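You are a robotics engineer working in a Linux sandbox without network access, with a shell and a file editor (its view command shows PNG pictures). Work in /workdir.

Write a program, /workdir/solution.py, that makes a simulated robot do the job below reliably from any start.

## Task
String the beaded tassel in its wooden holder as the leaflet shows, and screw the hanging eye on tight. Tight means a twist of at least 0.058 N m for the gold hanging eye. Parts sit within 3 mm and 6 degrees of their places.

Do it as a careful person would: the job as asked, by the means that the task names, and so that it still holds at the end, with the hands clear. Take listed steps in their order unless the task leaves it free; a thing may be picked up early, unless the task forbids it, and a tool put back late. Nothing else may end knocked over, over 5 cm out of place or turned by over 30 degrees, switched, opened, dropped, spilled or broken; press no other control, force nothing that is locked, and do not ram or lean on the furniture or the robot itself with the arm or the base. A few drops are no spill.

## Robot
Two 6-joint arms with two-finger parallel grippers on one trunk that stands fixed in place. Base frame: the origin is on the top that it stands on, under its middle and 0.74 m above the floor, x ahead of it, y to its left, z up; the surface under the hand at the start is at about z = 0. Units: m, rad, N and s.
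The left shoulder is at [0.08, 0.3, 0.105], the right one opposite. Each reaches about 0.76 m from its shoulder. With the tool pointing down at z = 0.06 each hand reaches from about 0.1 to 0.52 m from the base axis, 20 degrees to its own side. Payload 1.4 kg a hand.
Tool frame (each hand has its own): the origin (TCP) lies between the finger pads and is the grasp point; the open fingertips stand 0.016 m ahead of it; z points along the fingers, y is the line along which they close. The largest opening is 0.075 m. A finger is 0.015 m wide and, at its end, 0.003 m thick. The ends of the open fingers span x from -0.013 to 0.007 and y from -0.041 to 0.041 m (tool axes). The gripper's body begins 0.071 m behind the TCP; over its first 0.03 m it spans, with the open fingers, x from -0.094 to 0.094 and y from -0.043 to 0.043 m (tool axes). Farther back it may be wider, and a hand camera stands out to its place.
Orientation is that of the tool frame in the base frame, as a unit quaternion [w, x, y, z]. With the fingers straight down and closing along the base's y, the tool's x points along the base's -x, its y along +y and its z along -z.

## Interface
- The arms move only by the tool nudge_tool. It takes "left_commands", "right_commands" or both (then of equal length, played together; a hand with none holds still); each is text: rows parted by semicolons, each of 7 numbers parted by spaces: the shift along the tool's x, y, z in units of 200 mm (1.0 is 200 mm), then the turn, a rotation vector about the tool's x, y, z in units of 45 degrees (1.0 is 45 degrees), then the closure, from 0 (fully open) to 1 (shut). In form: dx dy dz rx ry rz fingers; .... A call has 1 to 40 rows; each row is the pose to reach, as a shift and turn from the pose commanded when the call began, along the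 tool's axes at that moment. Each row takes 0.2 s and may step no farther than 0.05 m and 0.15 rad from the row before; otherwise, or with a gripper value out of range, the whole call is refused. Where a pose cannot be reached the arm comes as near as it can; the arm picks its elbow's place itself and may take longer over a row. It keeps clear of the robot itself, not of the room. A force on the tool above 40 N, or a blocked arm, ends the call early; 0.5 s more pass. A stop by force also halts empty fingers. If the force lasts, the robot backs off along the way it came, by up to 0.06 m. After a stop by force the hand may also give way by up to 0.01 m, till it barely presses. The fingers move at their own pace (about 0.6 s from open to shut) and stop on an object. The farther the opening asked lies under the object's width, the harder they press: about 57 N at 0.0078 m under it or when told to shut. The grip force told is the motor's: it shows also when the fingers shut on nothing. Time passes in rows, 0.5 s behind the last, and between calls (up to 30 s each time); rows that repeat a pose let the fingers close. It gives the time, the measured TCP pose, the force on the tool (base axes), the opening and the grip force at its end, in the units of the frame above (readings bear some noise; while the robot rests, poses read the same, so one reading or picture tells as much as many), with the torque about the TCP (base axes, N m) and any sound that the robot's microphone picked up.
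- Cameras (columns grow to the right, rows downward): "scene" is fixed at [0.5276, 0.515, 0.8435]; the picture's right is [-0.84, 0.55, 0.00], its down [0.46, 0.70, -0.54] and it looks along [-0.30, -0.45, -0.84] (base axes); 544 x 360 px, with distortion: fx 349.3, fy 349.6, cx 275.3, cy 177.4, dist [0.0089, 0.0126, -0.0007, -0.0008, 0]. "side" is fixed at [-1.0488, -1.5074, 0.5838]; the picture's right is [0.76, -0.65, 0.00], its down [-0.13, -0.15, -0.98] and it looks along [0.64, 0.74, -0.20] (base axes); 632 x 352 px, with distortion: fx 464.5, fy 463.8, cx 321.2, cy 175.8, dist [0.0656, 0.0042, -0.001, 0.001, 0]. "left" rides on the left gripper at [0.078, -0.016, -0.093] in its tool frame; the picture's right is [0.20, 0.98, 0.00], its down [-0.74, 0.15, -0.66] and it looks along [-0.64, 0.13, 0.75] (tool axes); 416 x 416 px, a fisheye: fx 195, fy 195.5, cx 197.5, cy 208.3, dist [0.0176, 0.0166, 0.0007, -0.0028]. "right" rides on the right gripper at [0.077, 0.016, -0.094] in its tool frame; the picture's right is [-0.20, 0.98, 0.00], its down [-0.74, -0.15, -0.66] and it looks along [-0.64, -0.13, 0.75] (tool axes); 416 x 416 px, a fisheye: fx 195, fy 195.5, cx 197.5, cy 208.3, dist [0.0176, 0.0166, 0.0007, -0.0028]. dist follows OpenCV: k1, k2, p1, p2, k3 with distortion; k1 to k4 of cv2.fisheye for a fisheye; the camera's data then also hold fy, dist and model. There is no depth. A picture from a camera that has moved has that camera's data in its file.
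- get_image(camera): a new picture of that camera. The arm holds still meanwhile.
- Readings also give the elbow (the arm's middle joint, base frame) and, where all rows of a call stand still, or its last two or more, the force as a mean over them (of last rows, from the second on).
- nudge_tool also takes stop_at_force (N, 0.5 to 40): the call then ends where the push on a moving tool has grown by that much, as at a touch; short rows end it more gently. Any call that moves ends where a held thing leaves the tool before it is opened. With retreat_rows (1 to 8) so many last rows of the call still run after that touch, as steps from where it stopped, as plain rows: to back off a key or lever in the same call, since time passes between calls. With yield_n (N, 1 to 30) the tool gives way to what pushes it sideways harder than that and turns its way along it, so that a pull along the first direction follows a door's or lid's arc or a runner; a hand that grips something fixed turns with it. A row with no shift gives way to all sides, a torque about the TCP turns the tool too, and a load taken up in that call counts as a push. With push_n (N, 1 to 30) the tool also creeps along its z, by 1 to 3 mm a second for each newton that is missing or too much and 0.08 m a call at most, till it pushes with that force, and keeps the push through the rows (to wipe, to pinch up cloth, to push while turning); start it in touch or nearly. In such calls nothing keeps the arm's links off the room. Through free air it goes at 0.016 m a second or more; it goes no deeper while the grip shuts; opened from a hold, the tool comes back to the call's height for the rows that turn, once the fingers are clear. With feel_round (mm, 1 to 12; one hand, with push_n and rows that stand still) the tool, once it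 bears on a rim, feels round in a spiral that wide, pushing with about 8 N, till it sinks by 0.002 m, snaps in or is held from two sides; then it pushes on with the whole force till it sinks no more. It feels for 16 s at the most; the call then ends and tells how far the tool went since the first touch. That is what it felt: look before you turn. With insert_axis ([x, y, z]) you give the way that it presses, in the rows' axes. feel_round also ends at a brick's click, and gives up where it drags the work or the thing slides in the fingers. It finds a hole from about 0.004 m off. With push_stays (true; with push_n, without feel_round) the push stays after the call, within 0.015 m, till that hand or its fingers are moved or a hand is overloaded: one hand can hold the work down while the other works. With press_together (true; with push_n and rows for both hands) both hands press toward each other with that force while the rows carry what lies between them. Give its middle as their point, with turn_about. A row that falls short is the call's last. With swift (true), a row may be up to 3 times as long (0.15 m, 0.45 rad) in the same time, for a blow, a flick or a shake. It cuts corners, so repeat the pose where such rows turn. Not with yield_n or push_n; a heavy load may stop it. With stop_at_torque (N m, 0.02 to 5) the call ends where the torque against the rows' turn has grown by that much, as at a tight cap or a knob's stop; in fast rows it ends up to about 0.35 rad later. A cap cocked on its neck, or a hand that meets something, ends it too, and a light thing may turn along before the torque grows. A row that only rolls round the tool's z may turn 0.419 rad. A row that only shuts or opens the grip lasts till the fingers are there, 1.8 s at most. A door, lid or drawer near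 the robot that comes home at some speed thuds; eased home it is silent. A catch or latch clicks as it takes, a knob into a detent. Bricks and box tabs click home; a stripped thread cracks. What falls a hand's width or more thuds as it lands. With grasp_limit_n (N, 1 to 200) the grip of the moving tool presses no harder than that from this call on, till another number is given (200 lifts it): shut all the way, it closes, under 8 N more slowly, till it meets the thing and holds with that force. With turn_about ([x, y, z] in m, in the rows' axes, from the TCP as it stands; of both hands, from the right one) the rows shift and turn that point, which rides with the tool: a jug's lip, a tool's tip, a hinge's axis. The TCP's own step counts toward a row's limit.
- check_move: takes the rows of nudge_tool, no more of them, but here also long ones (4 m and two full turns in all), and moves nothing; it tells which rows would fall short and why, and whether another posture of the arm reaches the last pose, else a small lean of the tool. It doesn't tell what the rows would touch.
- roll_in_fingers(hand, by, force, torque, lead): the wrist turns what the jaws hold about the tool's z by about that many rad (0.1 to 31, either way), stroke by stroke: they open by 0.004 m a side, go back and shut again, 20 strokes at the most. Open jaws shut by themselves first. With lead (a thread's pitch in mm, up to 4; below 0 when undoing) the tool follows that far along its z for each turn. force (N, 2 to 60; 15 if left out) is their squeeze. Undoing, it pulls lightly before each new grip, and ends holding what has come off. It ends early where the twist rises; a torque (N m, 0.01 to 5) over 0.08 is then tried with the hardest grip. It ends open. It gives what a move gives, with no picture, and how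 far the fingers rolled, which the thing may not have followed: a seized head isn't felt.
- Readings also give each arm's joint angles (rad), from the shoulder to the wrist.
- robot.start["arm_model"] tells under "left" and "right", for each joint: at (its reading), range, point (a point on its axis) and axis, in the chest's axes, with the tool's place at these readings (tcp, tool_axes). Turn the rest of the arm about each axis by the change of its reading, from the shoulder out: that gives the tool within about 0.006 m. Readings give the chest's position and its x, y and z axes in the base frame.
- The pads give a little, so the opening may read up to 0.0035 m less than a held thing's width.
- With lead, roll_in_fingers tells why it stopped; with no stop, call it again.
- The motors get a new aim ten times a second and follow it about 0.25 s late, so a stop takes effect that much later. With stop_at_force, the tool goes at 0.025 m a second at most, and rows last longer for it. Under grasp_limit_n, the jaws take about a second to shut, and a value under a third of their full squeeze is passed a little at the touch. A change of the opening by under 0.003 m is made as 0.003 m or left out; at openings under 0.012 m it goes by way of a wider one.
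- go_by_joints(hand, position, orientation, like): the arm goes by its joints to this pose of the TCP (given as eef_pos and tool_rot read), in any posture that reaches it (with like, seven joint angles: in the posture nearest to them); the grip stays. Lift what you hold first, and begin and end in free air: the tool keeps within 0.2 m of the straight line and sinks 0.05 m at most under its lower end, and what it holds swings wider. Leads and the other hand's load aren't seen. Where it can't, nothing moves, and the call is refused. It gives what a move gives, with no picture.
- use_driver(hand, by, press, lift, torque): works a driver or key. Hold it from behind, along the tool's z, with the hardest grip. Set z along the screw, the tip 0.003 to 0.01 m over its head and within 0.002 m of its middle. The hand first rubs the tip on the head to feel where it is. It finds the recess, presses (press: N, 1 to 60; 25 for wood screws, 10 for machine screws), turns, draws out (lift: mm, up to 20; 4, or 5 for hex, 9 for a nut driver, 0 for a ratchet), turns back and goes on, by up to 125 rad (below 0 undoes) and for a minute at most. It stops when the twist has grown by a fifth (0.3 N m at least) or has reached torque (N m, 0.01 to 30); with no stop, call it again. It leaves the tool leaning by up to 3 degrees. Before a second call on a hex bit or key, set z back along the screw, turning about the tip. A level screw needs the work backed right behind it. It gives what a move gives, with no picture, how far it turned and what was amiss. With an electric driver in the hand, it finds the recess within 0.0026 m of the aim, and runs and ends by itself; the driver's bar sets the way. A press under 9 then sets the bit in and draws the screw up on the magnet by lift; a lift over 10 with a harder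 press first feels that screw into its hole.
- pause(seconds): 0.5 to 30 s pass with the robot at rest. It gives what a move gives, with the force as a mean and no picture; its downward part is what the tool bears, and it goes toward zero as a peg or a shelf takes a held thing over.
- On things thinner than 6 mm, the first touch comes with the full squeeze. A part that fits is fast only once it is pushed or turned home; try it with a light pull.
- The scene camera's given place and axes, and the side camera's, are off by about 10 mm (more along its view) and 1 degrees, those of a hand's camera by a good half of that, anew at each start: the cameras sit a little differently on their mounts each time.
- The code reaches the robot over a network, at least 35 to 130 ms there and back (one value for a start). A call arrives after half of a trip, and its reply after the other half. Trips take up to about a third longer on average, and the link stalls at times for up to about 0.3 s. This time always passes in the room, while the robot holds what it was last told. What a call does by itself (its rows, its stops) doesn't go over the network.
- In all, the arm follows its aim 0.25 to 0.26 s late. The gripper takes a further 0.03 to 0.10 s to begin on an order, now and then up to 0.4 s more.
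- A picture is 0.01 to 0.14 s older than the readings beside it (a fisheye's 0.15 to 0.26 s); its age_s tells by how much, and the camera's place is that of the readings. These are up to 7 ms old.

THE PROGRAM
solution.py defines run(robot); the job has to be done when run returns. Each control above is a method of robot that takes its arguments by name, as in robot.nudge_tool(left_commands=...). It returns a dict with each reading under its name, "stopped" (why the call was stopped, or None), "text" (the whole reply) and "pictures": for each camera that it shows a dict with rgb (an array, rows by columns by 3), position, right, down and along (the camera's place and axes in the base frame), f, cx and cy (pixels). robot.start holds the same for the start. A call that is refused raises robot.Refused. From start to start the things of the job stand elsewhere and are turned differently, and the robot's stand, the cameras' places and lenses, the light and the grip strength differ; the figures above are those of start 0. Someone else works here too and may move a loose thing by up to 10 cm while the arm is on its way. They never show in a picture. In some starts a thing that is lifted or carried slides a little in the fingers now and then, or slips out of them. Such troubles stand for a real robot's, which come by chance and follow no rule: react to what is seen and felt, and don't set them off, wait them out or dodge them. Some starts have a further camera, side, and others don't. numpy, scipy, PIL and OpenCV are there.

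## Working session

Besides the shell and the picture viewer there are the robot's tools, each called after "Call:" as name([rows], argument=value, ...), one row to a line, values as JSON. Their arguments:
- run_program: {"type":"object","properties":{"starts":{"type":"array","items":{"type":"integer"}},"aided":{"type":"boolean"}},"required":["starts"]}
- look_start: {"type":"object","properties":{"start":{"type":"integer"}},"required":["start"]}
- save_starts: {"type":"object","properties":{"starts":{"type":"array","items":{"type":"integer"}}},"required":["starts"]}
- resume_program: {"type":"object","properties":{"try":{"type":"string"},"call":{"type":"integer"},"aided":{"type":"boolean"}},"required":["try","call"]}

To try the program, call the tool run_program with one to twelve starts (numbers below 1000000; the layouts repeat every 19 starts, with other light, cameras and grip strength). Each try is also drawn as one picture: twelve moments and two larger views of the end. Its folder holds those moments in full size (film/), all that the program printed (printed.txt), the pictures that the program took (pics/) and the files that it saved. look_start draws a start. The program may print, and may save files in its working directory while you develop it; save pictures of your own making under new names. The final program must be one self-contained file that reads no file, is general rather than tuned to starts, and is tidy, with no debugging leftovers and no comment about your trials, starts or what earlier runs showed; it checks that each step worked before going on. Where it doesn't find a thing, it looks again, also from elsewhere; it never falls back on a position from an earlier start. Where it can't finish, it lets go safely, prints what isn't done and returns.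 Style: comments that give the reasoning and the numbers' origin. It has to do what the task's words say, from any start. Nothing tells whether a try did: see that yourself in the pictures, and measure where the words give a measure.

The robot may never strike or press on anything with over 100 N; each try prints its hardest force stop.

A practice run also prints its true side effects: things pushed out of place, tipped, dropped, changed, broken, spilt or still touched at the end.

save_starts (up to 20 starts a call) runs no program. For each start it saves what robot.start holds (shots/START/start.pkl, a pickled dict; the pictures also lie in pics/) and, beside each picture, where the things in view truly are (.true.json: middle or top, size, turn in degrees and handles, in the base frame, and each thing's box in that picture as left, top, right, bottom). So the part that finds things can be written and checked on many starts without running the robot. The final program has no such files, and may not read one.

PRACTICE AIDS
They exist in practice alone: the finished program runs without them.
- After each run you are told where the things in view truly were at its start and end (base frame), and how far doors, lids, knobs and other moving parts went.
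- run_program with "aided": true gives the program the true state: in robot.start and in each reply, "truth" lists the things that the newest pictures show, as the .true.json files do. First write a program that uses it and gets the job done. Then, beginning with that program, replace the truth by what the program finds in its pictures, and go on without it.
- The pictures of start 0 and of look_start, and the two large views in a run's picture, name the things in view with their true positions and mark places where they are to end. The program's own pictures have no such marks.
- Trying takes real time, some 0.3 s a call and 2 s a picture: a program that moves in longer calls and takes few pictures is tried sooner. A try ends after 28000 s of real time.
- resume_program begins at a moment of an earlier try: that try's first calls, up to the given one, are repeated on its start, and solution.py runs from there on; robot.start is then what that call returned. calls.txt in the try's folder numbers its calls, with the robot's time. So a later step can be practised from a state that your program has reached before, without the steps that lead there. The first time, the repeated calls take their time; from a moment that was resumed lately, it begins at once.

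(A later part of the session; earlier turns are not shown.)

```bash
cd /workdir/dev; ls; cat mkfinal.sh; cat dev.sh; wc -l p*.py; cat p1_geom.py p2_view.py
```

```text
base0.py
cam.py
dbg.py
dev.sh
dv.py
e1.py
e10.py
e11.py
e2.py
e3.py
e4.py
e5.py
e6.py
e7.py
e8.py
e9.py
ed.py
ex.py
insp.pkl
kin.py
lg.sh
mk.sh
mkfinal.sh
obs_005_start10.pkl
obs_005_start29.pkl
obs_005_start48.pkl
p1_geom.py
p2_view.py
p3_things.py
p4_hand.py
p5_scene.py
p6_plan.py
p7_job.py
rest.pkl
shapefit.py
t_a.py
t_b.py
t_c.py
t_cal.py
t_col.py
t_d.py
t_e.py
t_f.py
t_fing.py
t_g.py
t_h.py
t_holder.py
t_i.py
t_insp.py
t_j.py
t_k.py
t_k2.py
t_keys.py
t_kin.py
t_kp.py
t_mk.py
t_obs.py
t_pose.py
t_rest.py
t_rest2.py
t_survey.py
t_x.py
vis0.py
#!/bin/bash
# final build: the parts without their debugging lines
cd /workdir/dev; python3 - <<'PY'
import glob,re,ast,collections
parts=[''.join(l for l in open(f) if '#D' not in l).strip('\n') for f in sorted(glob.glob('p[1-7]_*.py'))]
text='\n\n\n'.join(parts)+'\n'
open('/workdir/solution.py','w').write(text); tree=ast.parse(text)
print(len(text.splitlines()),'lines',len(text),'chars')
for k,l in enumerate(text.splitlines(),1):
    if len(l)>120 or l!=l.rstrip(): print('LONG',k,l.strip()[:90])
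words=collections.Counter(re.findall(r'\w+',text))
for n in ast.walk(tree):
    if isinstance(n,(ast.FunctionDef,ast.ClassDef)) and words[n.name]<2 and n.name[0]!='_' and n.name!='run': print('UNUSED',n.name)
    if isinstance(n,ast.Name) and isinstance(n.ctx,ast.Store) and words[n.id]<2: print('UNUSED',n.id)
    if isinstance(n,ast.FunctionDef):
        loads={m.id for m in ast.walk(n) if isinstance(m,ast.Name) and isinstance(m.ctx,ast.Load)}
        for m in ast.walk(n):
            name=m.id if isinstance(m,ast.Name) and isinstance(m.ctx,ast.Store) else m.arg if isinstance(m,ast.arg) else None
            if name and name not in loads and name not in('_','self'): print('UNUSED LOCAL',n.name,name)
import builtins
defined={n.name for n in ast.walk(tree) if isinstance(n,(ast.FunctionDef,ast.ClassDef))}|{n.id for n in ast.walk(tree) if isinstance(n,ast.Name) and isinstance(n.ctx,ast.Store)}|{n.arg for n in ast.walk(tree) if isinstance(n,ast.arg)}|{(a.asname or a.name) for n in ast.walk(tree) if isinstance(n,(ast.Import,ast.ImportFrom)) for a in n.names}|{n.name for n in ast.walk(tree) if isinstance(n,ast.ExceptHandler)}|set(dir(builtins))
print('UNDEFINED',{n.id for n in ast.walk(tree) if isinstance(n,ast.Name)}-defined)
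PY
#!/bin/bash
# dev build; optional arg: state file (TRY/state_N.pkl)
cd /workdir/dev; echo "RESUME='$1'" > /tmp/res.py; ./mk.sh p[1-7]_*.py dbg.py ex.py /tmp/res.py ${2:-e8.py}
   137 p1_geom.py
   255 p2_view.py
    74 p3_things.py
   263 p4_hand.py
   267 p5_scene.py
   122 p6_plan.py
   770 p7_job.py
  1888 total
import collections
import contextlib
import functools
import itertools
import math
from dataclasses import dataclass, field, replace

import cv2
import numpy as np
from scipy.sparse.csgraph import dijkstra
from scipy.spatial import ConvexHull
from scipy.spatial.transform import Rotation

X, Y, UP = np.eye(3)
MM = 0.001
DEG = math.pi / 180
HEADINGS = np.arange(-180, 180, 10) * DEG


# ---------------------------------------------------------------- geometry

def unit(v):
    v = np.asarray(v, float)
    return v / np.maximum(np.linalg.norm(v, axis=-1, keepdims=True), 1e-12)


def length(v):
    return np.linalg.norm(v, axis=-1)


def turn(vector):
    """Rotation matrices of rotation vectors."""
    vector = np.asarray(vector, float)
    return Rotation.from_rotvec(vector.reshape(-1, 3)).as_matrix().reshape(vector.shape + (3,))


def about(axis, angle):
    return turn(np.multiply.outer(angle, axis))


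def turn_vector(matrix):
    return Rotation.from_matrix(matrix).as_rotvec()


def turn_onto(a, b):
    """The shortest rotation that takes direction a to direction b."""
    axis = np.cross(a, b)
    return turn(unit(axis) * math.atan2(length(axis), np.dot(a, b)))


def apply(matrix, vector):
    return np.einsum("...ij,...j->...i", matrix, vector)


def wrap(angle):
    return (angle + math.pi) % (2 * math.pi) - math.pi


def bearing(v):
    return np.arctan2(v[..., 1], v[..., 0])


def level(heading):
    return np.stack([np.cos(heading), np.sin(heading), np.zeros_like(heading)], -1)


def tool_axes(heading, lean):
    """Fingers down, then leaned to point toward the heading. The jaws close level and the camera is behind."""
    return about(UP, heading) @ about(-Y, lean) @ np.diag([-1.0, 1.0, -1.0])


class Kinematics:
    """One arm in closed form: a base turn, three pitch joints in one plane, a side swing and a roll."""
    JOINTS = [0, 1, 3, 4, 5, 6]  # the third of the seven readings belongs to no joint

    def __init__(self, model, chest):
        at, point, axis = (np.array(model[key]) for key in ("at", "point", "axis"))
        point = point + chest
        wrist = point[6] + axis[6] * ((point[5] - point[6]) @ axis[6])
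        self.tcp, self.axes = np.array(model["tcp"]) + chest, np.array(model["tool_axes"]).T
        self.range = np.array(model["range"])[self.JOINTS]
        self.side = np.sign(axis[0][2])
        self.base = np.array([*point[0][:2], point[1][2]])
        self.offset = length(point[1] - self.base)
        self.upper, self.fore = length(point[3] - point[1]), length(point[4] - point[3])
        self.crank = at[1] + at[3] - math.acos((point[4] - point[3])[2] / self.fore)
        self.link = length(wrist - point[4])
        self.hand = (self.tcp - wrist) @ self.axes

    def chain(self, q):
        """Shoulder, elbow, forearm's end, wrist and TCP, and the tool's axes."""
        yaw, pitch = self.side * q[..., 0], q[..., 1] + q[..., 2] + q[..., 3]
        out = level(yaw)
        points = [self.base + self.offset * out]
        for size, angle in ((self.upper, q[..., 1]), (self.fore, q[..., 1] + q[..., 2] - self.crank),
                            (self.link, pitch)):
            points.append(points[-1] + size * (np.sin(angle)[..., None] * out + np.cos(angle)[..., None] * UP))
        axes = (about(UP, yaw) @ about(Y, pitch) @ about(X, self.side * (q[..., 4] - math.pi / 2))
                @ about(UP, self.side * q[..., 5]))
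        return np.stack(points + [points[-1] + axes @ self.hand], -2), axes

    def forward(self, q):
        points, axes = self.chain(q)
        return points[..., -1, :], axes

    def inverse(self, tcp, axes):
        """Joint angles with the elbow up; the elbow's is NaN where the arm is too short."""
        wrist = tcp - axes @ self.hand - self.base
        yaw = bearing(wrist)
        local = about(-UP, yaw) @ axes
        x, z = local[..., 0], local[..., 2]
        pitch = np.arctan2(z[..., 0], z[..., 2]) % (2 * math.pi)
        out = length(wrist[..., :2]) - self.offset - self.link * np.sin(pitch)
        up = wrist[..., 2] - self.link * np.cos(pitch)
        cos = (out ** 2 + up ** 2 - self.upper ** 2 - self.fore ** 2) / (2 * self.upper * self.fore)
        bend = np.arccos(np.clip(cos, -1, 1))
        lift = np.arctan2(out, up) - np.arctan2(self.fore * np.sin(bend), self.upper + self.fore * np.cos(bend))
        elbow = np.where(abs(cos) <= 1, bend + self.crank, np.nan)
        unrolled = np.stack([np.cos(pitch), 0 * pitch, -np.sin(pitch)], -1)
        roll = np.arctan2((np.cross(unrolled, x) * z).sum(-1), (unrolled * x).sum(-1))
        swing = math.pi / 2 - self.side * np.arcsin(np.clip(z[..., 1], -1, 1))
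        return np.stack([self.side * yaw, lift, elbow, pitch - lift - elbow, swing, self.side * roll], -1)

    def slack(self, q):
        """The least room (rad) to a joint's limit, or to an elbow within 0.35 rad of straight."""
        room = np.minimum(q - self.range[:, 0], self.range[:, 1] - q).min(-1)
        return np.nan_to_num(np.minimum(room, q[..., 2] - self.crank - 0.35), nan=-1.0)

    def jacobian(self, q, point):
        """Shift and turn, per radian of each joint, of a point given in the tool's axes."""
        tcp, axes = self.forward(q[..., None, :] + 1e-5 * np.eye(7, 6))
        spot = tcp + axes @ point
        spin = (axes[..., :6, :, :] - axes[..., 6:, :, :]) @ np.swapaxes(axes[..., 6:, :, :], -1, -2)
        rows = np.concatenate([spot[..., :6, :] - spot[..., 6:, :], spin[..., [2, 0, 1], [1, 2, 0]]], -1)
        return np.swapaxes(rows, -1, -2) / 1e-5


# ---------------------------------------------------------------- pictures

# Weights on red, green and blue, each taken relative to the table's. Those of the four hues add up to zero,
# so shadows, paper and the grey fingers vanish in them.
TINTS = {"gold": (0.5, 0.5, -1), "red": (1, -0.5, -0.5), "green": (-1, 1, 0), "wood": (1, 0, -1),
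         "white": (1 / 3, 1 / 3, 1 / 3), "black": (-1 / 3, -1 / 3, -1 / 3)}
LENS_CIRCLE = 222  # px from the middle of a fisheye picture; it is black farther out


class Piece:
    """A convex piece of a thing: the hull of some points. An edge between two `cut` points is no real edge."""

    def __init__(self, points, tint=None, cut=None):
        self.points, self.tint = np.asarray(points, float), tint
        self.cut = np.zeros(len(self.points), bool) if cut is None else np.asarray(cut)

    def faces(self):
        return np.unique(ConvexHull(self.points).equations.round(6), axis=0)

    def raised(self, height):
        return Piece(self.points + height * UP, self.tint, self.cut)

    def spun(self, angle):
        return Piece(self.points @ about(UP, angle).T, self.tint, self.cut)

    def bounds(self):
        """The faces, and planes that touch the edges and corners from 26 directions."""
        normals = unit([way for way in itertools.product((-1, 0, 1), repeat=3) if any(way)])
        return np.vstack([self.faces, np.column_stack([normals, -(normals @ self.points.T).max(1)])])

    def distance(self, points):
        """The distance from the piece, or a little less; below zero inside."""
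        return (points @ self.bounds[:, :3].T + self.bounds[:, 3]).max(-1)

    def blocks(self, eye, points, margin):
        """Whether the lines of sight to the points pass within the margin of the piece."""
        start = self.faces[:, :3] @ eye + self.faces[:, 3] - margin
        rate = (points - eye) @ self.faces[:, :3].T
        cross = -start / np.where(abs(rate) < 1e-12, 1e-12, rate)
        return np.where(rate < 0, cross, 0).max(-1) < np.minimum(np.where(rate < 0, 1, cross).min(-1), 1)


def revolve(profile, tint=None, count=48):
    """A turned piece from its (radius, height) pairs in mm."""
    ring = level(np.arange(count) * 2 * math.pi / count)
    return Piece(np.concatenate([(radius * ring + height * UP) * MM for radius, height in profile]), tint)


def block(*layers, tint=None):
    """A piece through rectangles (z, x from, x to, y from, y to) in mm."""
    return Piece([[x * MM, y * MM, z * MM] for z, *span in layers for x in span[:2] for y in span[2:]], tint)


@dataclass
class Pose:
    at: np.ndarray
    axes: np.ndarray = field(default_factory=lambda: np.eye(3))

    def __call__(self, points):
        return np.asarray(points) @ self.axes.T + self.at

    def __matmul__(self, other):
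        return Pose(self(other.at), self.axes @ other.axes)

    def local(self, points):
        return (points - self.at) @ self.axes

    def inverse(self):
        return Pose(-self.at @ self.axes, self.axes.T)

    def shifted(self, shift):
        return Pose(self.at + shift, self.axes)

    @property
    def lying(self):
        return bool(abs(self.axes[..., 2, 2]).max() < 0.5)


@dataclass
class Fit:
    pose: Pose
    support: float  # the share of the visible outline that lies on an edge in the picture
    seen: float  # the share of the outline that is not hidden
    spread: np.ndarray  # covariance of the shift and the turn

    def spread_at(self, point):
        rates = np.hstack([np.eye(3), np.cross(np.eye(3), self.pose.axes @ point).T])
        return rates @ self.spread @ rates.T


class View:
    """A picture with its camera. Colours are relative to the table's, which cancels light and colour cast."""

    def __init__(self, picture):
        axes = np.array([picture["right"], picture["down"], picture["along"]]).T
        self.camera = Pose(np.array(picture["position"], float), Rotation.from_matrix(axes).as_matrix())
        self.focal = np.array([picture["f"], picture.get("fy", picture["f"])])
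        self.middle = np.array([picture["cx"], picture["cy"]])
        self.fisheye = picture.get("model") == "fisheye"
        self.terms = np.array(picture.get("dist", (0, 0)))[:4 if self.fisheye else 2]
        self.blockers = []  # (pose, pieces) of the hands
        rgb = picture["rgb"].astype(np.float32)
        self.size = np.array(rgb.shape[1::-1])
        self.image = rgb / self.table_colour(rgb)

    def table_colour(self, rgb):
        # The middle of the table is in front of the leaflet and short of the next bench at every stand.
        pixels = np.mgrid[0:self.size[0]:4, 0:self.size[1] // (2 if self.fisheye else 1):4].reshape(2, -1).T
        spots, colours = self.on_level(pixels, 0.0), rgb[pixels[:, 1], pixels[:, 0]]
        lit = self.inside(pixels) & (colours.min(1) > 45)
        table = lit & (abs(spots[:, 0] - 0.22) < 0.22) & (abs(spots[:, 1]) < 0.42)
        return np.median(colours[table if table.sum() > 100 else lit], axis=0)

    def stretch(self, radius):
        return 1 + sum(term * radius ** (2 * k + 2) for k, term in enumerate(self.terms))

    def project(self, points):
        local = self.camera.local(points)
        side = np.maximum(length(local[..., :2]), 1e-12)
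        angle = np.minimum(np.arctan2(side, local[..., 2]), 1.5)
        radius = angle if self.fisheye else np.tan(angle)
        return local[..., :2] * (radius * self.stretch(radius) / side)[..., None] * self.focal + self.middle

    def rays(self, pixels):
        flat = (pixels - self.middle) / self.focal
        radius = length(flat)
        for _ in range(5):
            radius = length(flat) / self.stretch(radius)
        angle = (radius if self.fisheye else np.arctan(radius))[..., None]
        return np.concatenate([unit(flat) * np.sin(angle), np.cos(angle)], -1) @ self.camera.axes.T

    def on_level(self, pixels, height):
        rays = self.rays(pixels)
        return self.camera.at + rays * ((height - self.camera.at[2]) / np.minimum(rays[..., 2:], -1e-3))

    def inside(self, pixels):
        framed = ((pixels > 2) & (pixels < self.size - 3)).all(-1)
        return framed & (length(pixels - self.middle) < LENS_CIRCLE) if self.fisheye else framed

    def visible(self, points, margin=1.0 * MM):
        clear = self.inside(self.project(points))
        for pose, pieces in self.blockers:
            for piece in pieces:
                clear &= ~piece.blocks(pose.local(self.camera.at), pose.local(points), margin)
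        return clear

    def sample(self, plane, pixels):
        grid = np.float32(pixels).reshape(len(pixels), -1, 2)
        values = cv2.remap(plane, grid, None, cv2.INTER_CUBIC, borderMode=cv2.BORDER_REPLICATE)
        return values.reshape(pixels.shape[:-1] + plane.shape[2:])

    def outline(self, shape, pose):
        """Points on a thing's outline (in its own frame), their outward normals in the picture and their tints."""
        sight = unit(pose(np.mean([piece.points.mean(0) for piece in shape], 0)) - self.camera.at)
        frame = turn_onto(UP, sight)

        def flatten(points):
            local = (pose(points) - self.camera.at) @ frame
            return local[:, :2] / np.maximum(local[:, 2:], 1e-3) * self.focal[0]

        flats = [flatten(piece.points) for piece in shape]
        hulls = [cv2.convexHull(np.float32(flat), returnPoints=False).ravel() for flat in flats]
        points, along, tints = [], [], []
        for piece, flat, hull in zip(shape, flats, hulls):
            ring = np.append(hull, hull[0])
            run = np.append(0, np.cumsum(length(np.diff(flat[ring], axis=0))))
            count = int(np.clip(run[-1] / 2, 24, 140))  # a point every second pixel
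            steps = (np.arange(count) + 0.5) * run[-1] / count
            k = np.searchsorted(run, steps) - 1
            edge = piece.points[ring[k + 1]] - piece.points[ring[k]]
            spots = piece.points[ring[k]] + edge * ((steps - run[k]) / (run[k + 1] - run[k]))[:, None]
            keep = ~(piece.cut[ring[k]] & piece.cut[ring[k + 1]]) & (piece.tint is not None)
            for other, other_flat, other_hull in zip(shape, flats, hulls):
                if other is not piece:
                    corners = other_flat[other_hull]
                    inward = unit(np.roll(corners, -1, 0) - corners)[:, ::-1] * (-1, 1)
                    keep &= ((flatten(spots)[:, None] - corners) * inward).sum(-1).min(1) < -1
            points.append(spots[keep])
            along.append(unit(edge[keep]))
            tints += [piece.tint] * keep.sum()
        points = np.concatenate(points)
        step = unit(self.project(pose(points + 1e-4 * np.concatenate(along))) - self.project(pose(points)))
        return points, step[:, ::-1] * (1, -1), np.array(tints)

    @staticmethod
    def fall(change, tints):
        """How much of each outline point's tint there is in a change of colour."""
        fall = (change * np.array([TINTS[tint] for tint in tints])).sum(-1)
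        # In shade, or before paper, a white bead is the darker one.
        return np.where(tints == "white", np.hypot(fall, 2 * change @ TINTS["wood"]), fall)

    def edges(self, pixels, normals, tints, reach):
        """How far along each normal the steepest fall of the tint lies (px), and whether it is a real edge."""
        steps = np.arange(-reach - 1, reach + 1.01, 0.5)
        lines = pixels + steps[:, None, None] * normals
        profile = sum(self.sample(self.image, lines + k * normals[:, ::-1] * (0.8, -0.8)) for k in (-1, 0, 1)) / 3
        fall = self.fall(profile[:-4] - profile[4:], tints)
        top = fall[1:-1].argmax(0) + 1
        before, peak, after = (fall[top + k, np.arange(len(top))] for k in (-1, 0, 1))
        real = (peak > before) & (peak > after) & (peak > 0.03)
        for tint in set(tints):
            real[tints == tint] &= peak[tints == tint] > 0.3 * np.percentile((peak * real)[tints == tint], 75)
        return steps[top + 2] + 0.25 * (before - after) / np.where(real, before - 2 * peak + after, -1), real

    def search(self, shape, guess, spread):
        """The shift across the line of sight, of up to 2.5 spreads, that puts most of the outline on edges."""
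        points, normals, tints = self.outline(shape, guess)
        clear = np.flatnonzero(self.visible(guess(points)))
        if len(clear) < 6:
            return np.zeros(3)
        clear = clear[::len(clear) // 150 + 1]
        spots, normals = guess(points[clear]), normals[clear]
        sight = spots.mean(0) - self.camera.at
        steps = np.arange(-2.5 * spread, 2.5 * spread, max(1.5 * length(sight) / self.focal[0], spread / 12))
        shifts = np.stack(np.meshgrid(steps, steps, [0.0]), -1).reshape(-1, 3) @ turn_onto(UP, unit(sight)).T
        pixels = self.project(spots + shifts[:, None])
        change = self.sample(self.image, pixels - 1.5 * normals) - self.sample(self.image, pixels + 1.5 * normals)
        score = np.tanh(self.fall(change, tints[clear]) / 0.3).mean(1)
        return shifts[(score * (1 - 0.03 * (length(shifts) / spread) ** 2)).argmax()]

    def fit(self, shape, guess, shift, tilt, reaches=None):
        """Lay a thing's outline on the picture's edges. shift and tilt: how far the guess may be off, per axis.
        reaches: how far (px) each round looks for edges; without them a search comes first."""
        # A seventh unknown lets blur widen or narrow the whole outline by a fifth of a pixel or so.
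        prior = np.diag(np.concatenate([np.ones(3) * shift, np.ones(3) * tilt, [0.2]]) ** -2.0)
        total = np.zeros(7)
        if reaches is None:
            total[:3], reaches = self.search(shape, guess, np.max(shift)), (5, 4, 3, 2, 2)
        pose = guess.shifted(total[:3])
        for reach in reaches:
            points, normals, tints = self.outline(shape, pose)
            clear = self.visible(pose(points))
            if clear.sum() < 6:
                return Fit(guess, 0.0, 0.0, np.linalg.inv(prior)[:6, :6])
            spots, normals, tints = pose(points[clear]), normals[clear], tints[clear]
            pixels = self.project(spots)
            offset, firm = self.edges(pixels, normals, tints, reach)
            slide = np.stack([((self.project(spots + 1e-5 * e) - pixels) * normals).sum(1) / 1e-5
                              for e in np.eye(3)], -1)
            rates = np.column_stack([slide, np.cross(spots - pose.at, slide), np.ones(len(spots))])
            offset -= total[6]
            step = np.zeros(7)
            for scale in (reach, reach / 2, 0.8, 0.5, 0.5):
                # Neighbouring points share their noise, so each counts as good to half a pixel only.
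                weight = firm / (1 + ((offset - rates @ step) / scale) ** 2) / 0.5 ** 2
                knowledge = rates.T * weight @ rates + prior
                step = np.linalg.solve(knowledge, rates.T * weight @ offset - prior @ total)
            total += step
            pose = Pose(guess.at + total[:3], turn(total[3:6]) @ guess.axes)
        support = (firm * (abs(offset - rates @ step) < 0.8)).mean()
        return Fit(pose, support, clear.mean(), np.linalg.inv(knowledge)[:6, :6])
```

```bash
cd /workdir/dev; cat p3_things.py
```

```text
# ---------------------------------------------------------------- the parts

@dataclass(eq=False)
class Kind:
    """A sort of part. Its z is the tassel's axis. Its origin is `height` above its foot, `radius` from its side."""
    name: str
    tint: str
    radius: float
    height: float
    shape: list
    balls: list  # (x, y, z, radius) in mm: what the arms keep away from

    def rise(self, lying):
        return self.radius if lying else self.height


def bead(name, tint, diameter, height, end, power=2.7, widest=0):
    """A barrel that narrows to `end` times its diameter. It is `widest` at its middle (0) or at its foot (-1)."""
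    along = np.sin(np.linspace(-1, 1, 13) * math.pi / 2)
    taper = (1 - end) * abs((along - widest) / (1 - widest)) ** power
    shape = [revolve(zip(diameter / 2 * (1 - taper), height / 2 * along), tint)]
    return Kind(name, tint, diameter / 2 * MM, height / 2 * MM, shape, [(0, 0, 0, diameter / 2)])


def hoop(radius, wire, middle):
    """An upright ring in the x-z plane."""
    tube = revolve([(radius + wire * math.cos(a), wire * math.sin(a)) for a in np.arange(8) * math.pi / 4], count=32)
    return Piece(tube.points[:, [0, 2, 1]] + middle, "gold")


CAP = bead("gold bell cap", "gold", 39.3, 16, 0.34, power=4.5, widest=-1)
MOULD = bead("red cord mould", "red", 36.5, 24, 0.68)
SPACER = bead("gold spacer ring", "gold", 23.3, 9, 0.88, power=8)
GREEN = bead("green bead", "green", 28.2, 21, 0.71)
WHITE = bead("white bead", "white", 23.2, 18, 0.75)
BLACK = bead("black bead", "black", 19.4, 15, 0.77)
BEADS = [CAP, MOULD, SPACER, GREEN, SPACER, WHITE, BLACK]  # the leaflet's steps 3 to 9
EITHER_WAY = BEADS[1:]  # these are the same at both ends

EYE_RING = 14.2 * MM * UP  # the middle of the ring, from that of the knurled barrel
EYE = Kind("gold hanging eye", "gold", 9.3 * MM, 6.2 * MM,
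           [revolve([(8.7, -6.2), (9.3, -5.6), (9.3, 4.7), (8.6, 6.2)], "gold"), hoop(8.4, 1.7, EYE_RING)],
           [(0, 0, 0, 11), (0, 0, 14, 10)])
SKIRT_TOP, ROD_TIP = 38 * MM, 158 * MM  # above the skirt's origin


def rod(start):
    """The skirt's rod from this height up; what it comes out of hides its lower end."""
    piece = revolve([(2, start / MM), (2, 156), (1.4, 157.4), (0.3, 158)], "gold", count=16)
    piece.cut[:16] = True
    return piece


def hidden_rod(piece):
    """The two sides of the stretch of rod that would show if this piece were not on it."""
    low, high = piece.points[:, 2].min() / MM + 1, piece.points[:, 2].max() / MM - 1
    stretch = revolve([(2, low), (2, high), (2.02, (low + high) / 2)], "gold", count=16)
    stretch.cut[:32] = True
    return stretch


SKIRT = Kind("red tassel skirt", "red", 18 * MM, 40 * MM,
             [revolve([(16.6, -40), (17.6, -38), (17.5, -15), (16.6, 2), (14.8, 9), (12.2, 13)], "red"),
              revolve([(12.2, 13), (12.2, 24)]),
              revolve([(12.2, 24), (15, 28), (17.2, 33), (15.7, 38)], "red"), rod(SKIRT_TOP)],
             [(0, 0, z, 20) for z in (-25, 0, 25)] + [(0, 0, z, 5) for z in range(48, 160, 10)])
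PLATE, SEAT, RIM = 7.5 * MM, 8 * MM, 40 * MM  # the holder's plate, and the floor and rim of its cup, above the table
HOLDER = Kind("wooden holder", "wood", 27 * MM, 15 * MM,
              [block((-15, -34.5, 34.5, -50, 50), (-7.5, -34.5, 34.5, -50, 50), tint="wood"),
               revolve([(27, -7.5), (27, 24), (26, 25)], "wood")],
              [(0, 0, 8, 32)])
KINDS = [HOLDER, SKIRT, CAP, MOULD, SPACER, GREEN, WHITE, BLACK, EYE]
```

```bash
cd /workdir/dev; cat p4_hand.py
```

```text
# ---------------------------------------------------------------- the hands

OPEN = 0.075
# Per joint, in rad: how far the command has to lead to overcome friction, and the play in the gear.
FRICTION = np.array([8.5, 9.0, 21.0, 17.5, 17.0, 17.5]) * 1e-3
FRICTION_PER_LOAD = np.array([0, 1.5, 0, 0, 0, 0]) * 1e-3  # per N m: only the shoulder's load varies much
DROOP = np.array([0, -3.5, -3.5, 0, 0, 0]) * 1e-3
BACKLASH = np.array([0.11, 0.05, 0.0, 0.06, 0.13, 0.18]) * DEG
JERK = np.array([2, 3, 5, 3, 2.5, 3]) * 1e-3  # by how much a joint misses a small step
FEW_JOINTS = np.array([moved for moved in itertools.product((0, 1), repeat=6) if 0 < sum(moved) < 4])
LINK_MASS = np.array([1.24, 0.85, 0.46, 0.9])  # kg: upper arm, forearm, wrist link, gripper
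# An arm's flaws: six joint offsets, the give of the three pitch joints per N m, the camera's shift and turn on
# the gripper, and the shift and tilt of the arm's foot on the table.
USUAL_FLAWS = np.concatenate([np.zeros(6), np.full(3, 0.14 * DEG), np.zeros(11)])
FLAW_SPREAD = np.concatenate([np.array([0.7, 1.2, 1.2, 2, 2, 2.5]) * DEG, np.full(3, 0.05 * DEG), np.full(3, 6 * MM),
                              np.full(3, 0.6 * DEG), np.full(3, 5 * MM), np.full(2, 1.2 * DEG)])


class Setback(Exception):
    """A step failed. It may work at another try."""


class Dropped(Setback):
    """The load has left the fingers."""


def fingertips(gap):
    """The last 16 mm of the fingers: wedges, straight on the camera's side. Their outline calibrates the camera."""
    half, pieces = gap / 2 / MM, []
    for side in (1, -1):
        pieces.append(block((16, -4.8, 6, side * half, side * (half + 2.7)),
                            (0, -19.1, 6.3, side * half, side * (half + 5.4)), tint="black"))
        pieces[-1].cut[4:] = True
    return pieces


@functools.lru_cache(maxsize=None)
def gripper(gap_mm):
    """Fingers, rail and motor in the tool's axes."""
    pieces = fingertips(gap_mm * MM)
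    for side in (1, -1):
        inner, ribs = side * gap_mm / 2, [side * (gap_mm / 2 + thick) for thick in (5.4, 6.5, 22, 23.5)]
        pieces.append(block((0, -19.1, 6.3, inner, ribs[0]), (-14, -31, 6.5, inner, ribs[1])))
        pieces.append(block((-14, -31, 6.5, inner, ribs[1]), (-47, -62, 7, inner, ribs[2]),
                            (-70, -94, 7.5, inner, ribs[3])))
    motor = revolve([(31, -170), (31, -90)], count=12).points - 44 * MM * X
    return pieces + [block((-63, -94, 8, -43, 43), (-90, -94, 8, -43, 43)), Piece(motor)]


class Hand:
    """An arm with its gripper and camera. `links` are the joints' true angles, `q` those that the motors read."""

    def __init__(self, robot, name):
        self.robot, self.name = robot, name
        self.arm = Kinematics(robot.start["arm_model"][name], np.array(robot.start["chest position"]))
        self.flaws = USUAL_FLAWS.copy()
        self.play = np.zeros(6)
        self.extra_lead = np.zeros((3, 6))  # what friction lately took beyond the table, by way of motion
        self.q = self.other = self.mount = self.load = None
        self.read(robot.start)
        self.aim, self.closure = self.reading, 0.0

    def read(self, reply):
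        w, *xyz = reply[self.name + "_tool_rot"]
        self.reading = Pose(np.array(reply[self.name + "_eef_pos"]), Rotation.from_quat([*xyz, w]).as_matrix())
        q = self.arm.inverse(self.reading.at, self.reading.axes)  # finer than the joint readings
        if self.q is not None:
            self.play = np.clip(self.play + q - self.q, -BACKLASH, BACKLASH)
        self.q, self.gap = q, reply[self.name + "_finger_gap"]
        self.force, self.torque = (np.array(reply[f"{self.name}_{key}"]) for key in ("force", "torque"))

    def weight(self, q):
        """Gravity's torque on each joint."""
        points = self.arm.chain(q)[0]
        out = (points * level(self.arm.side * q[..., :1])).sum(-1)
        middles = (out[..., :-1] + out[..., 1:]) / 2
        torque = np.zeros(q.shape)
        for k in range(3):
            torque[..., k + 1] = 9.81 * ((middles[..., k:] - out[..., k:k + 1]) @ LINK_MASS[k:])
        return torque

    def bend(self, q, flaws):
        return flaws[:6] + self.weight(q) * np.concatenate([[0], flaws[6:9], [0, 0]])

    def camera(self, flaws):
        """The camera's pose in the tool's axes."""
        return Pose(self.mount.at + flaws[9:12], turn(flaws[12:15]) @ self.mount.axes)

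    def foot(self, flaws):
        """The move that takes the arm from where it is said to stand to where it stands."""
        tilt = turn([*flaws[18:], 0])
        return Pose(self.arm.base + flaws[15:18] - tilt @ self.arm.base, tilt)

    def place(self, links, flaws=None):
        """The tool's true pose, or poses, at these angles."""
        return self.foot(self.flaws if flaws is None else flaws) @ Pose(*self.arm.forward(links))

    @property
    def links(self):
        return self.q - self.play + self.bend(self.q, self.flaws)

    @property
    def tool(self):
        return self.place(self.links)

    def balls(self, links):
        """The arm, the camera and its stalk, and what is held, as balls: their centres and their radii."""
        (points, axes), foot = self.arm.chain(links), self.foot(self.flaws)
        riding = [(85, 17 * self.arm.side, -102, 17), (55, 12 * self.arm.side, -105, 9), (25, 0, -112, 9)]
        riding = np.array(riding, float) * MM
        if self.load:
            held = np.array(self.load.kind.balls) * MM
            riding = np.vstack([riding, np.column_stack([self.load.pose(held[:, :3]), held[:, 3]])])
        share = np.linspace(0, 1, 6)[1:, None]
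        arm = [points[..., k:k + 1, :] * (1 - share) + points[..., k + 1:k + 2, :] * share for k in (1, 0)]
        # The motor of the wrist's side swing stands out 0.1 m, square to the link that carries it.
        link, pivot = unit(points[..., 3:4, :] - points[..., 2:3, :]), np.cross(UP, points[..., :1, :] - self.arm.base)
        wrist = points[..., 3:4, :] + np.array([[0], [40], [76]]) * MM * unit(np.cross(link, pivot)) - 5 * MM * link
        centres = [points[..., -1:, :] + riding[:, :3] @ np.swapaxes(axes, -1, -2), wrist] + arm
        return foot(np.concatenate(centres, -2)), np.concatenate([riding[:, 3], np.full(13, 42 * MM)])

    def solve(self, pose):
        local = self.foot(self.flaws).inverse() @ pose
        return self.arm.inverse(local.at, local.axes)

    def slack(self, links):
        return self.arm.slack(links - self.flaws[:6])

    def lead(self, q, way):
        """How far beyond q the command has to lie for joints that move this way (-1, 0 or 1) to end at q."""
        friction = FRICTION + FRICTION_PER_LOAD * abs(self.weight(q))
        return DROOP + way * friction + self.extra_lead[way, np.arange(6)]

    def rows(self, poses):
        steps = [self.aim.inverse() @ pose for pose in poses]
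        numbers = [(*step.at / 0.2, *turn_vector(step.axes) / (45 * DEG), self.closure) for step in steps]
        return {self.name + "_commands": "; ".join(" ".join(f"{value:.6f}" for value in row) for row in numbers)}

    def send(self, poses, closure=None, **options):
        """Command the poses, with rows put in between where a step is too long."""
        self.closure = self.closure if closure is None else closure
        rows, last = [], self.aim
        for pose in poses:
            shift, spin = pose.at - last.at, turn_vector(pose.axes @ last.axes.T)
            count = int(max(length(shift) / 0.048, length(spin) / 0.145)) + 1
            rows += [Pose(last.at + shift * k / count, turn(spin * k / count) @ last.axes)
                     for k in range(1, count + 1)]
            last = pose
        for first in range(0, len(rows), 40):
            try:
                reply = self.robot.nudge_tool(**self.rows(rows[first:first + 40]), **options)
            except self.robot.Refused as refusal:
                raise Setback(f"the {self.name} arm refused a move: {refusal}") from refusal
            self.aim = rows[first:first + 40][-1]
            self.read(reply)
            self.other.read(reply)
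            # Friction and a load leave the tool up to 30 mm from its command; beyond that the move was cut short.
            stopped = reply["stopped"] or length(self.reading.at - self.aim.at) > 45 * MM and "it fell short"
            if stopped or any("out of reach" in key for key in reply):
                self.rest()
                self.other.rest()
            if self.load and (self.gap < 0.5 * self.load.width or "left the tool" in str(stopped)):
                kind, self.load = self.load.kind, None
                raise Dropped(f"the {kind.name} slipped out of the {self.name} hand")
            if stopped:
                raise Setback(f"the {self.name} arm stopped: {stopped}")

    def rest(self):
        """Command the pose where the hand stands. Rows count from the last command, and a stop or a row out of reach
        changes that for both hands, so this is how to know it again."""
        *xyz, w = Rotation.from_matrix(self.reading.axes).as_quat()
        self.aim = self.reading
        with contextlib.suppress(self.robot.Refused):  # close to the other arm it declines even this
            self.read(self.robot.go_by_joints(hand=self.name, position=list(self.aim.at), orientation=[w, *xyz],
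                                              like=list(np.insert(self.q, 2, 0.0))))

    def drive(self, path, closure=None, free=True):
        """Go through true joint angles, a row each. Each joint is led by its friction the way that it moves.
        Where the hand moves `free` of any touch, what it misses its goal by tells more about that friction."""
        if np.isnan(path).any():
            raise Setback(f"the {self.name} arm is too short for that")
        last, q, way, poses = self.links, self.q, np.zeros(6, int), []
        for links in path:
            moves = abs(links - last) > 1e-3
            way = np.where(moves, np.sign(links - last), way).astype(int)
            last = np.where(moves, links, last)
            q = np.where(moves, last - self.bend(last - self.flaws[:6], self.flaws) + BACKLASH * way, q)
            poses.append(Pose(*self.arm.forward(q + self.lead(q, way))))
        self.send(poses + poses[-1:], closure)
        if free and abs(q - self.q).max() < 0.02:  # beyond that something was in the way
            self.extra_lead[way, np.arange(6)] += np.clip(q - self.q, -0.008, 0.008) * abs(way) * 0.5
            self.extra_lead = np.clip(self.extra_lead, -0.012, 0.012)

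    def sweep(self, corners, closure=None):
        """Go briskly through the corners, straight in joint space, easing in and out."""
        path = []
        for start, goal in zip([self.links] + corners[:-1], corners):
            points = self.arm.chain(np.linspace(start, goal, 8))[0][:, -1]
            count = int(max(length(np.diff(points, axis=0)).sum() / 0.028, length(goal - start) / 0.09)) + 2
            path += [start + (goal - start) * (1 - math.cos(math.pi * k / count)) / 2 for k in range(1, count + 1)]
        self.drive(path, closure)

    def move(self, goal, step=0.012, free=True):
        """Go straight to a pose. Returns by how much the hand is short of it."""
        start = self.tool
        shift, spin = goal.at - start.at, turn_vector(goal.axes @ start.axes.T)
        count = int(max(length(shift), length(spin) * 0.15) / step) + 1
        share = np.arange(1, count + 1)[:, None] / count
        self.drive(self.solve(Pose(start.at + share * shift, turn(share * spin) @ start.axes)), free=free)
        return goal.at - self.tool.at

    def shift(self, way, step=0.012, free=True):
        return self.move(self.tool.shifted(way), step, free)

    def back_off(self, distance, rise):
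        """Draw the open fingers back from round the tassel."""
        ahead = unit(np.cross(self.tool.axes[:, 1], UP))
        self.shift(rise * UP - distance * ahead * np.sign(ahead @ self.tool.axes[:, 2]))

    def home_in(self, point, target, within=0.4 * MM, height=0.15):
        """Bring a point of the tool to the target's place, and keep the tool near the target's axes. `height` is
        how much z counts. Each joint that moves adds its jerk, so as few as will do are moved."""
        weights = np.array([1, 1, height, 0.02, 0.02, 0.004])
        for _ in range(4):
            miss = np.append(target.at - self.tool(point), turn_vector(target.axes @ self.tool.axes.T)) * weights
            if length(miss[:3]) < within:
                break
            rates = weights[:, None] * self.arm.jacobian(self.links, point) * FEW_JOINTS[:, None]
            steps = np.linalg.pinv(rates) @ miss
            cost = 3 * length(apply(rates, steps) - miss) + length((rates * JERK).reshape(len(rates), -1))
            self.drive([self.links + steps[cost.argmin()]])

    def objection(self, path):
        """Why the robot would not follow this path, as where it comes too near to itself; empty if it would."""
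        path = np.asarray(path)[np.unique(np.linspace(0, len(path) - 1, 24).astype(int))]
        poses = [Pose(*self.arm.forward(links - self.bend(links, self.flaws))) for links in path]
        try:
            reply = self.robot.check_move(**self.rows(poses))
        except self.robot.Refused as refusal:
            return f"refused: {refusal}"
        return reply["text"] if self.name + " hand would fall short" in reply else ""

    def accepts(self, links):
        """Whether the robot would take this posture by any way."""
        return "no clear posture" not in self.objection(np.linspace(self.links, links, 12))

    def grip(self, gap, force=None):
        """Open the fingers to the gap, or shut them with the force."""
        options = {} if force is None else {"grasp_limit_n": force}
        self.load = self.load if force else None
        self.send([self.aim] * 3, float(np.clip(1 - gap / OPEN, 0, 1)), **options)

    def look(self):
        """A picture, with the camera where the calibration puts it and the hands marked as hiding things."""
        view = View(self.robot.get_image(camera=self.name)["pictures"][self.name])
        if self.mount is None:
            self.mount = self.reading.inverse() @ view.camera
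        view.hand, view.q, view.play = self, self.q, self.play
        view.camera = self.tool @ self.camera(self.flaws)
        view.blockers = [(hand.tool, gripper(round(hand.gap / MM))) for hand in (self, self.other)]
        return view
```

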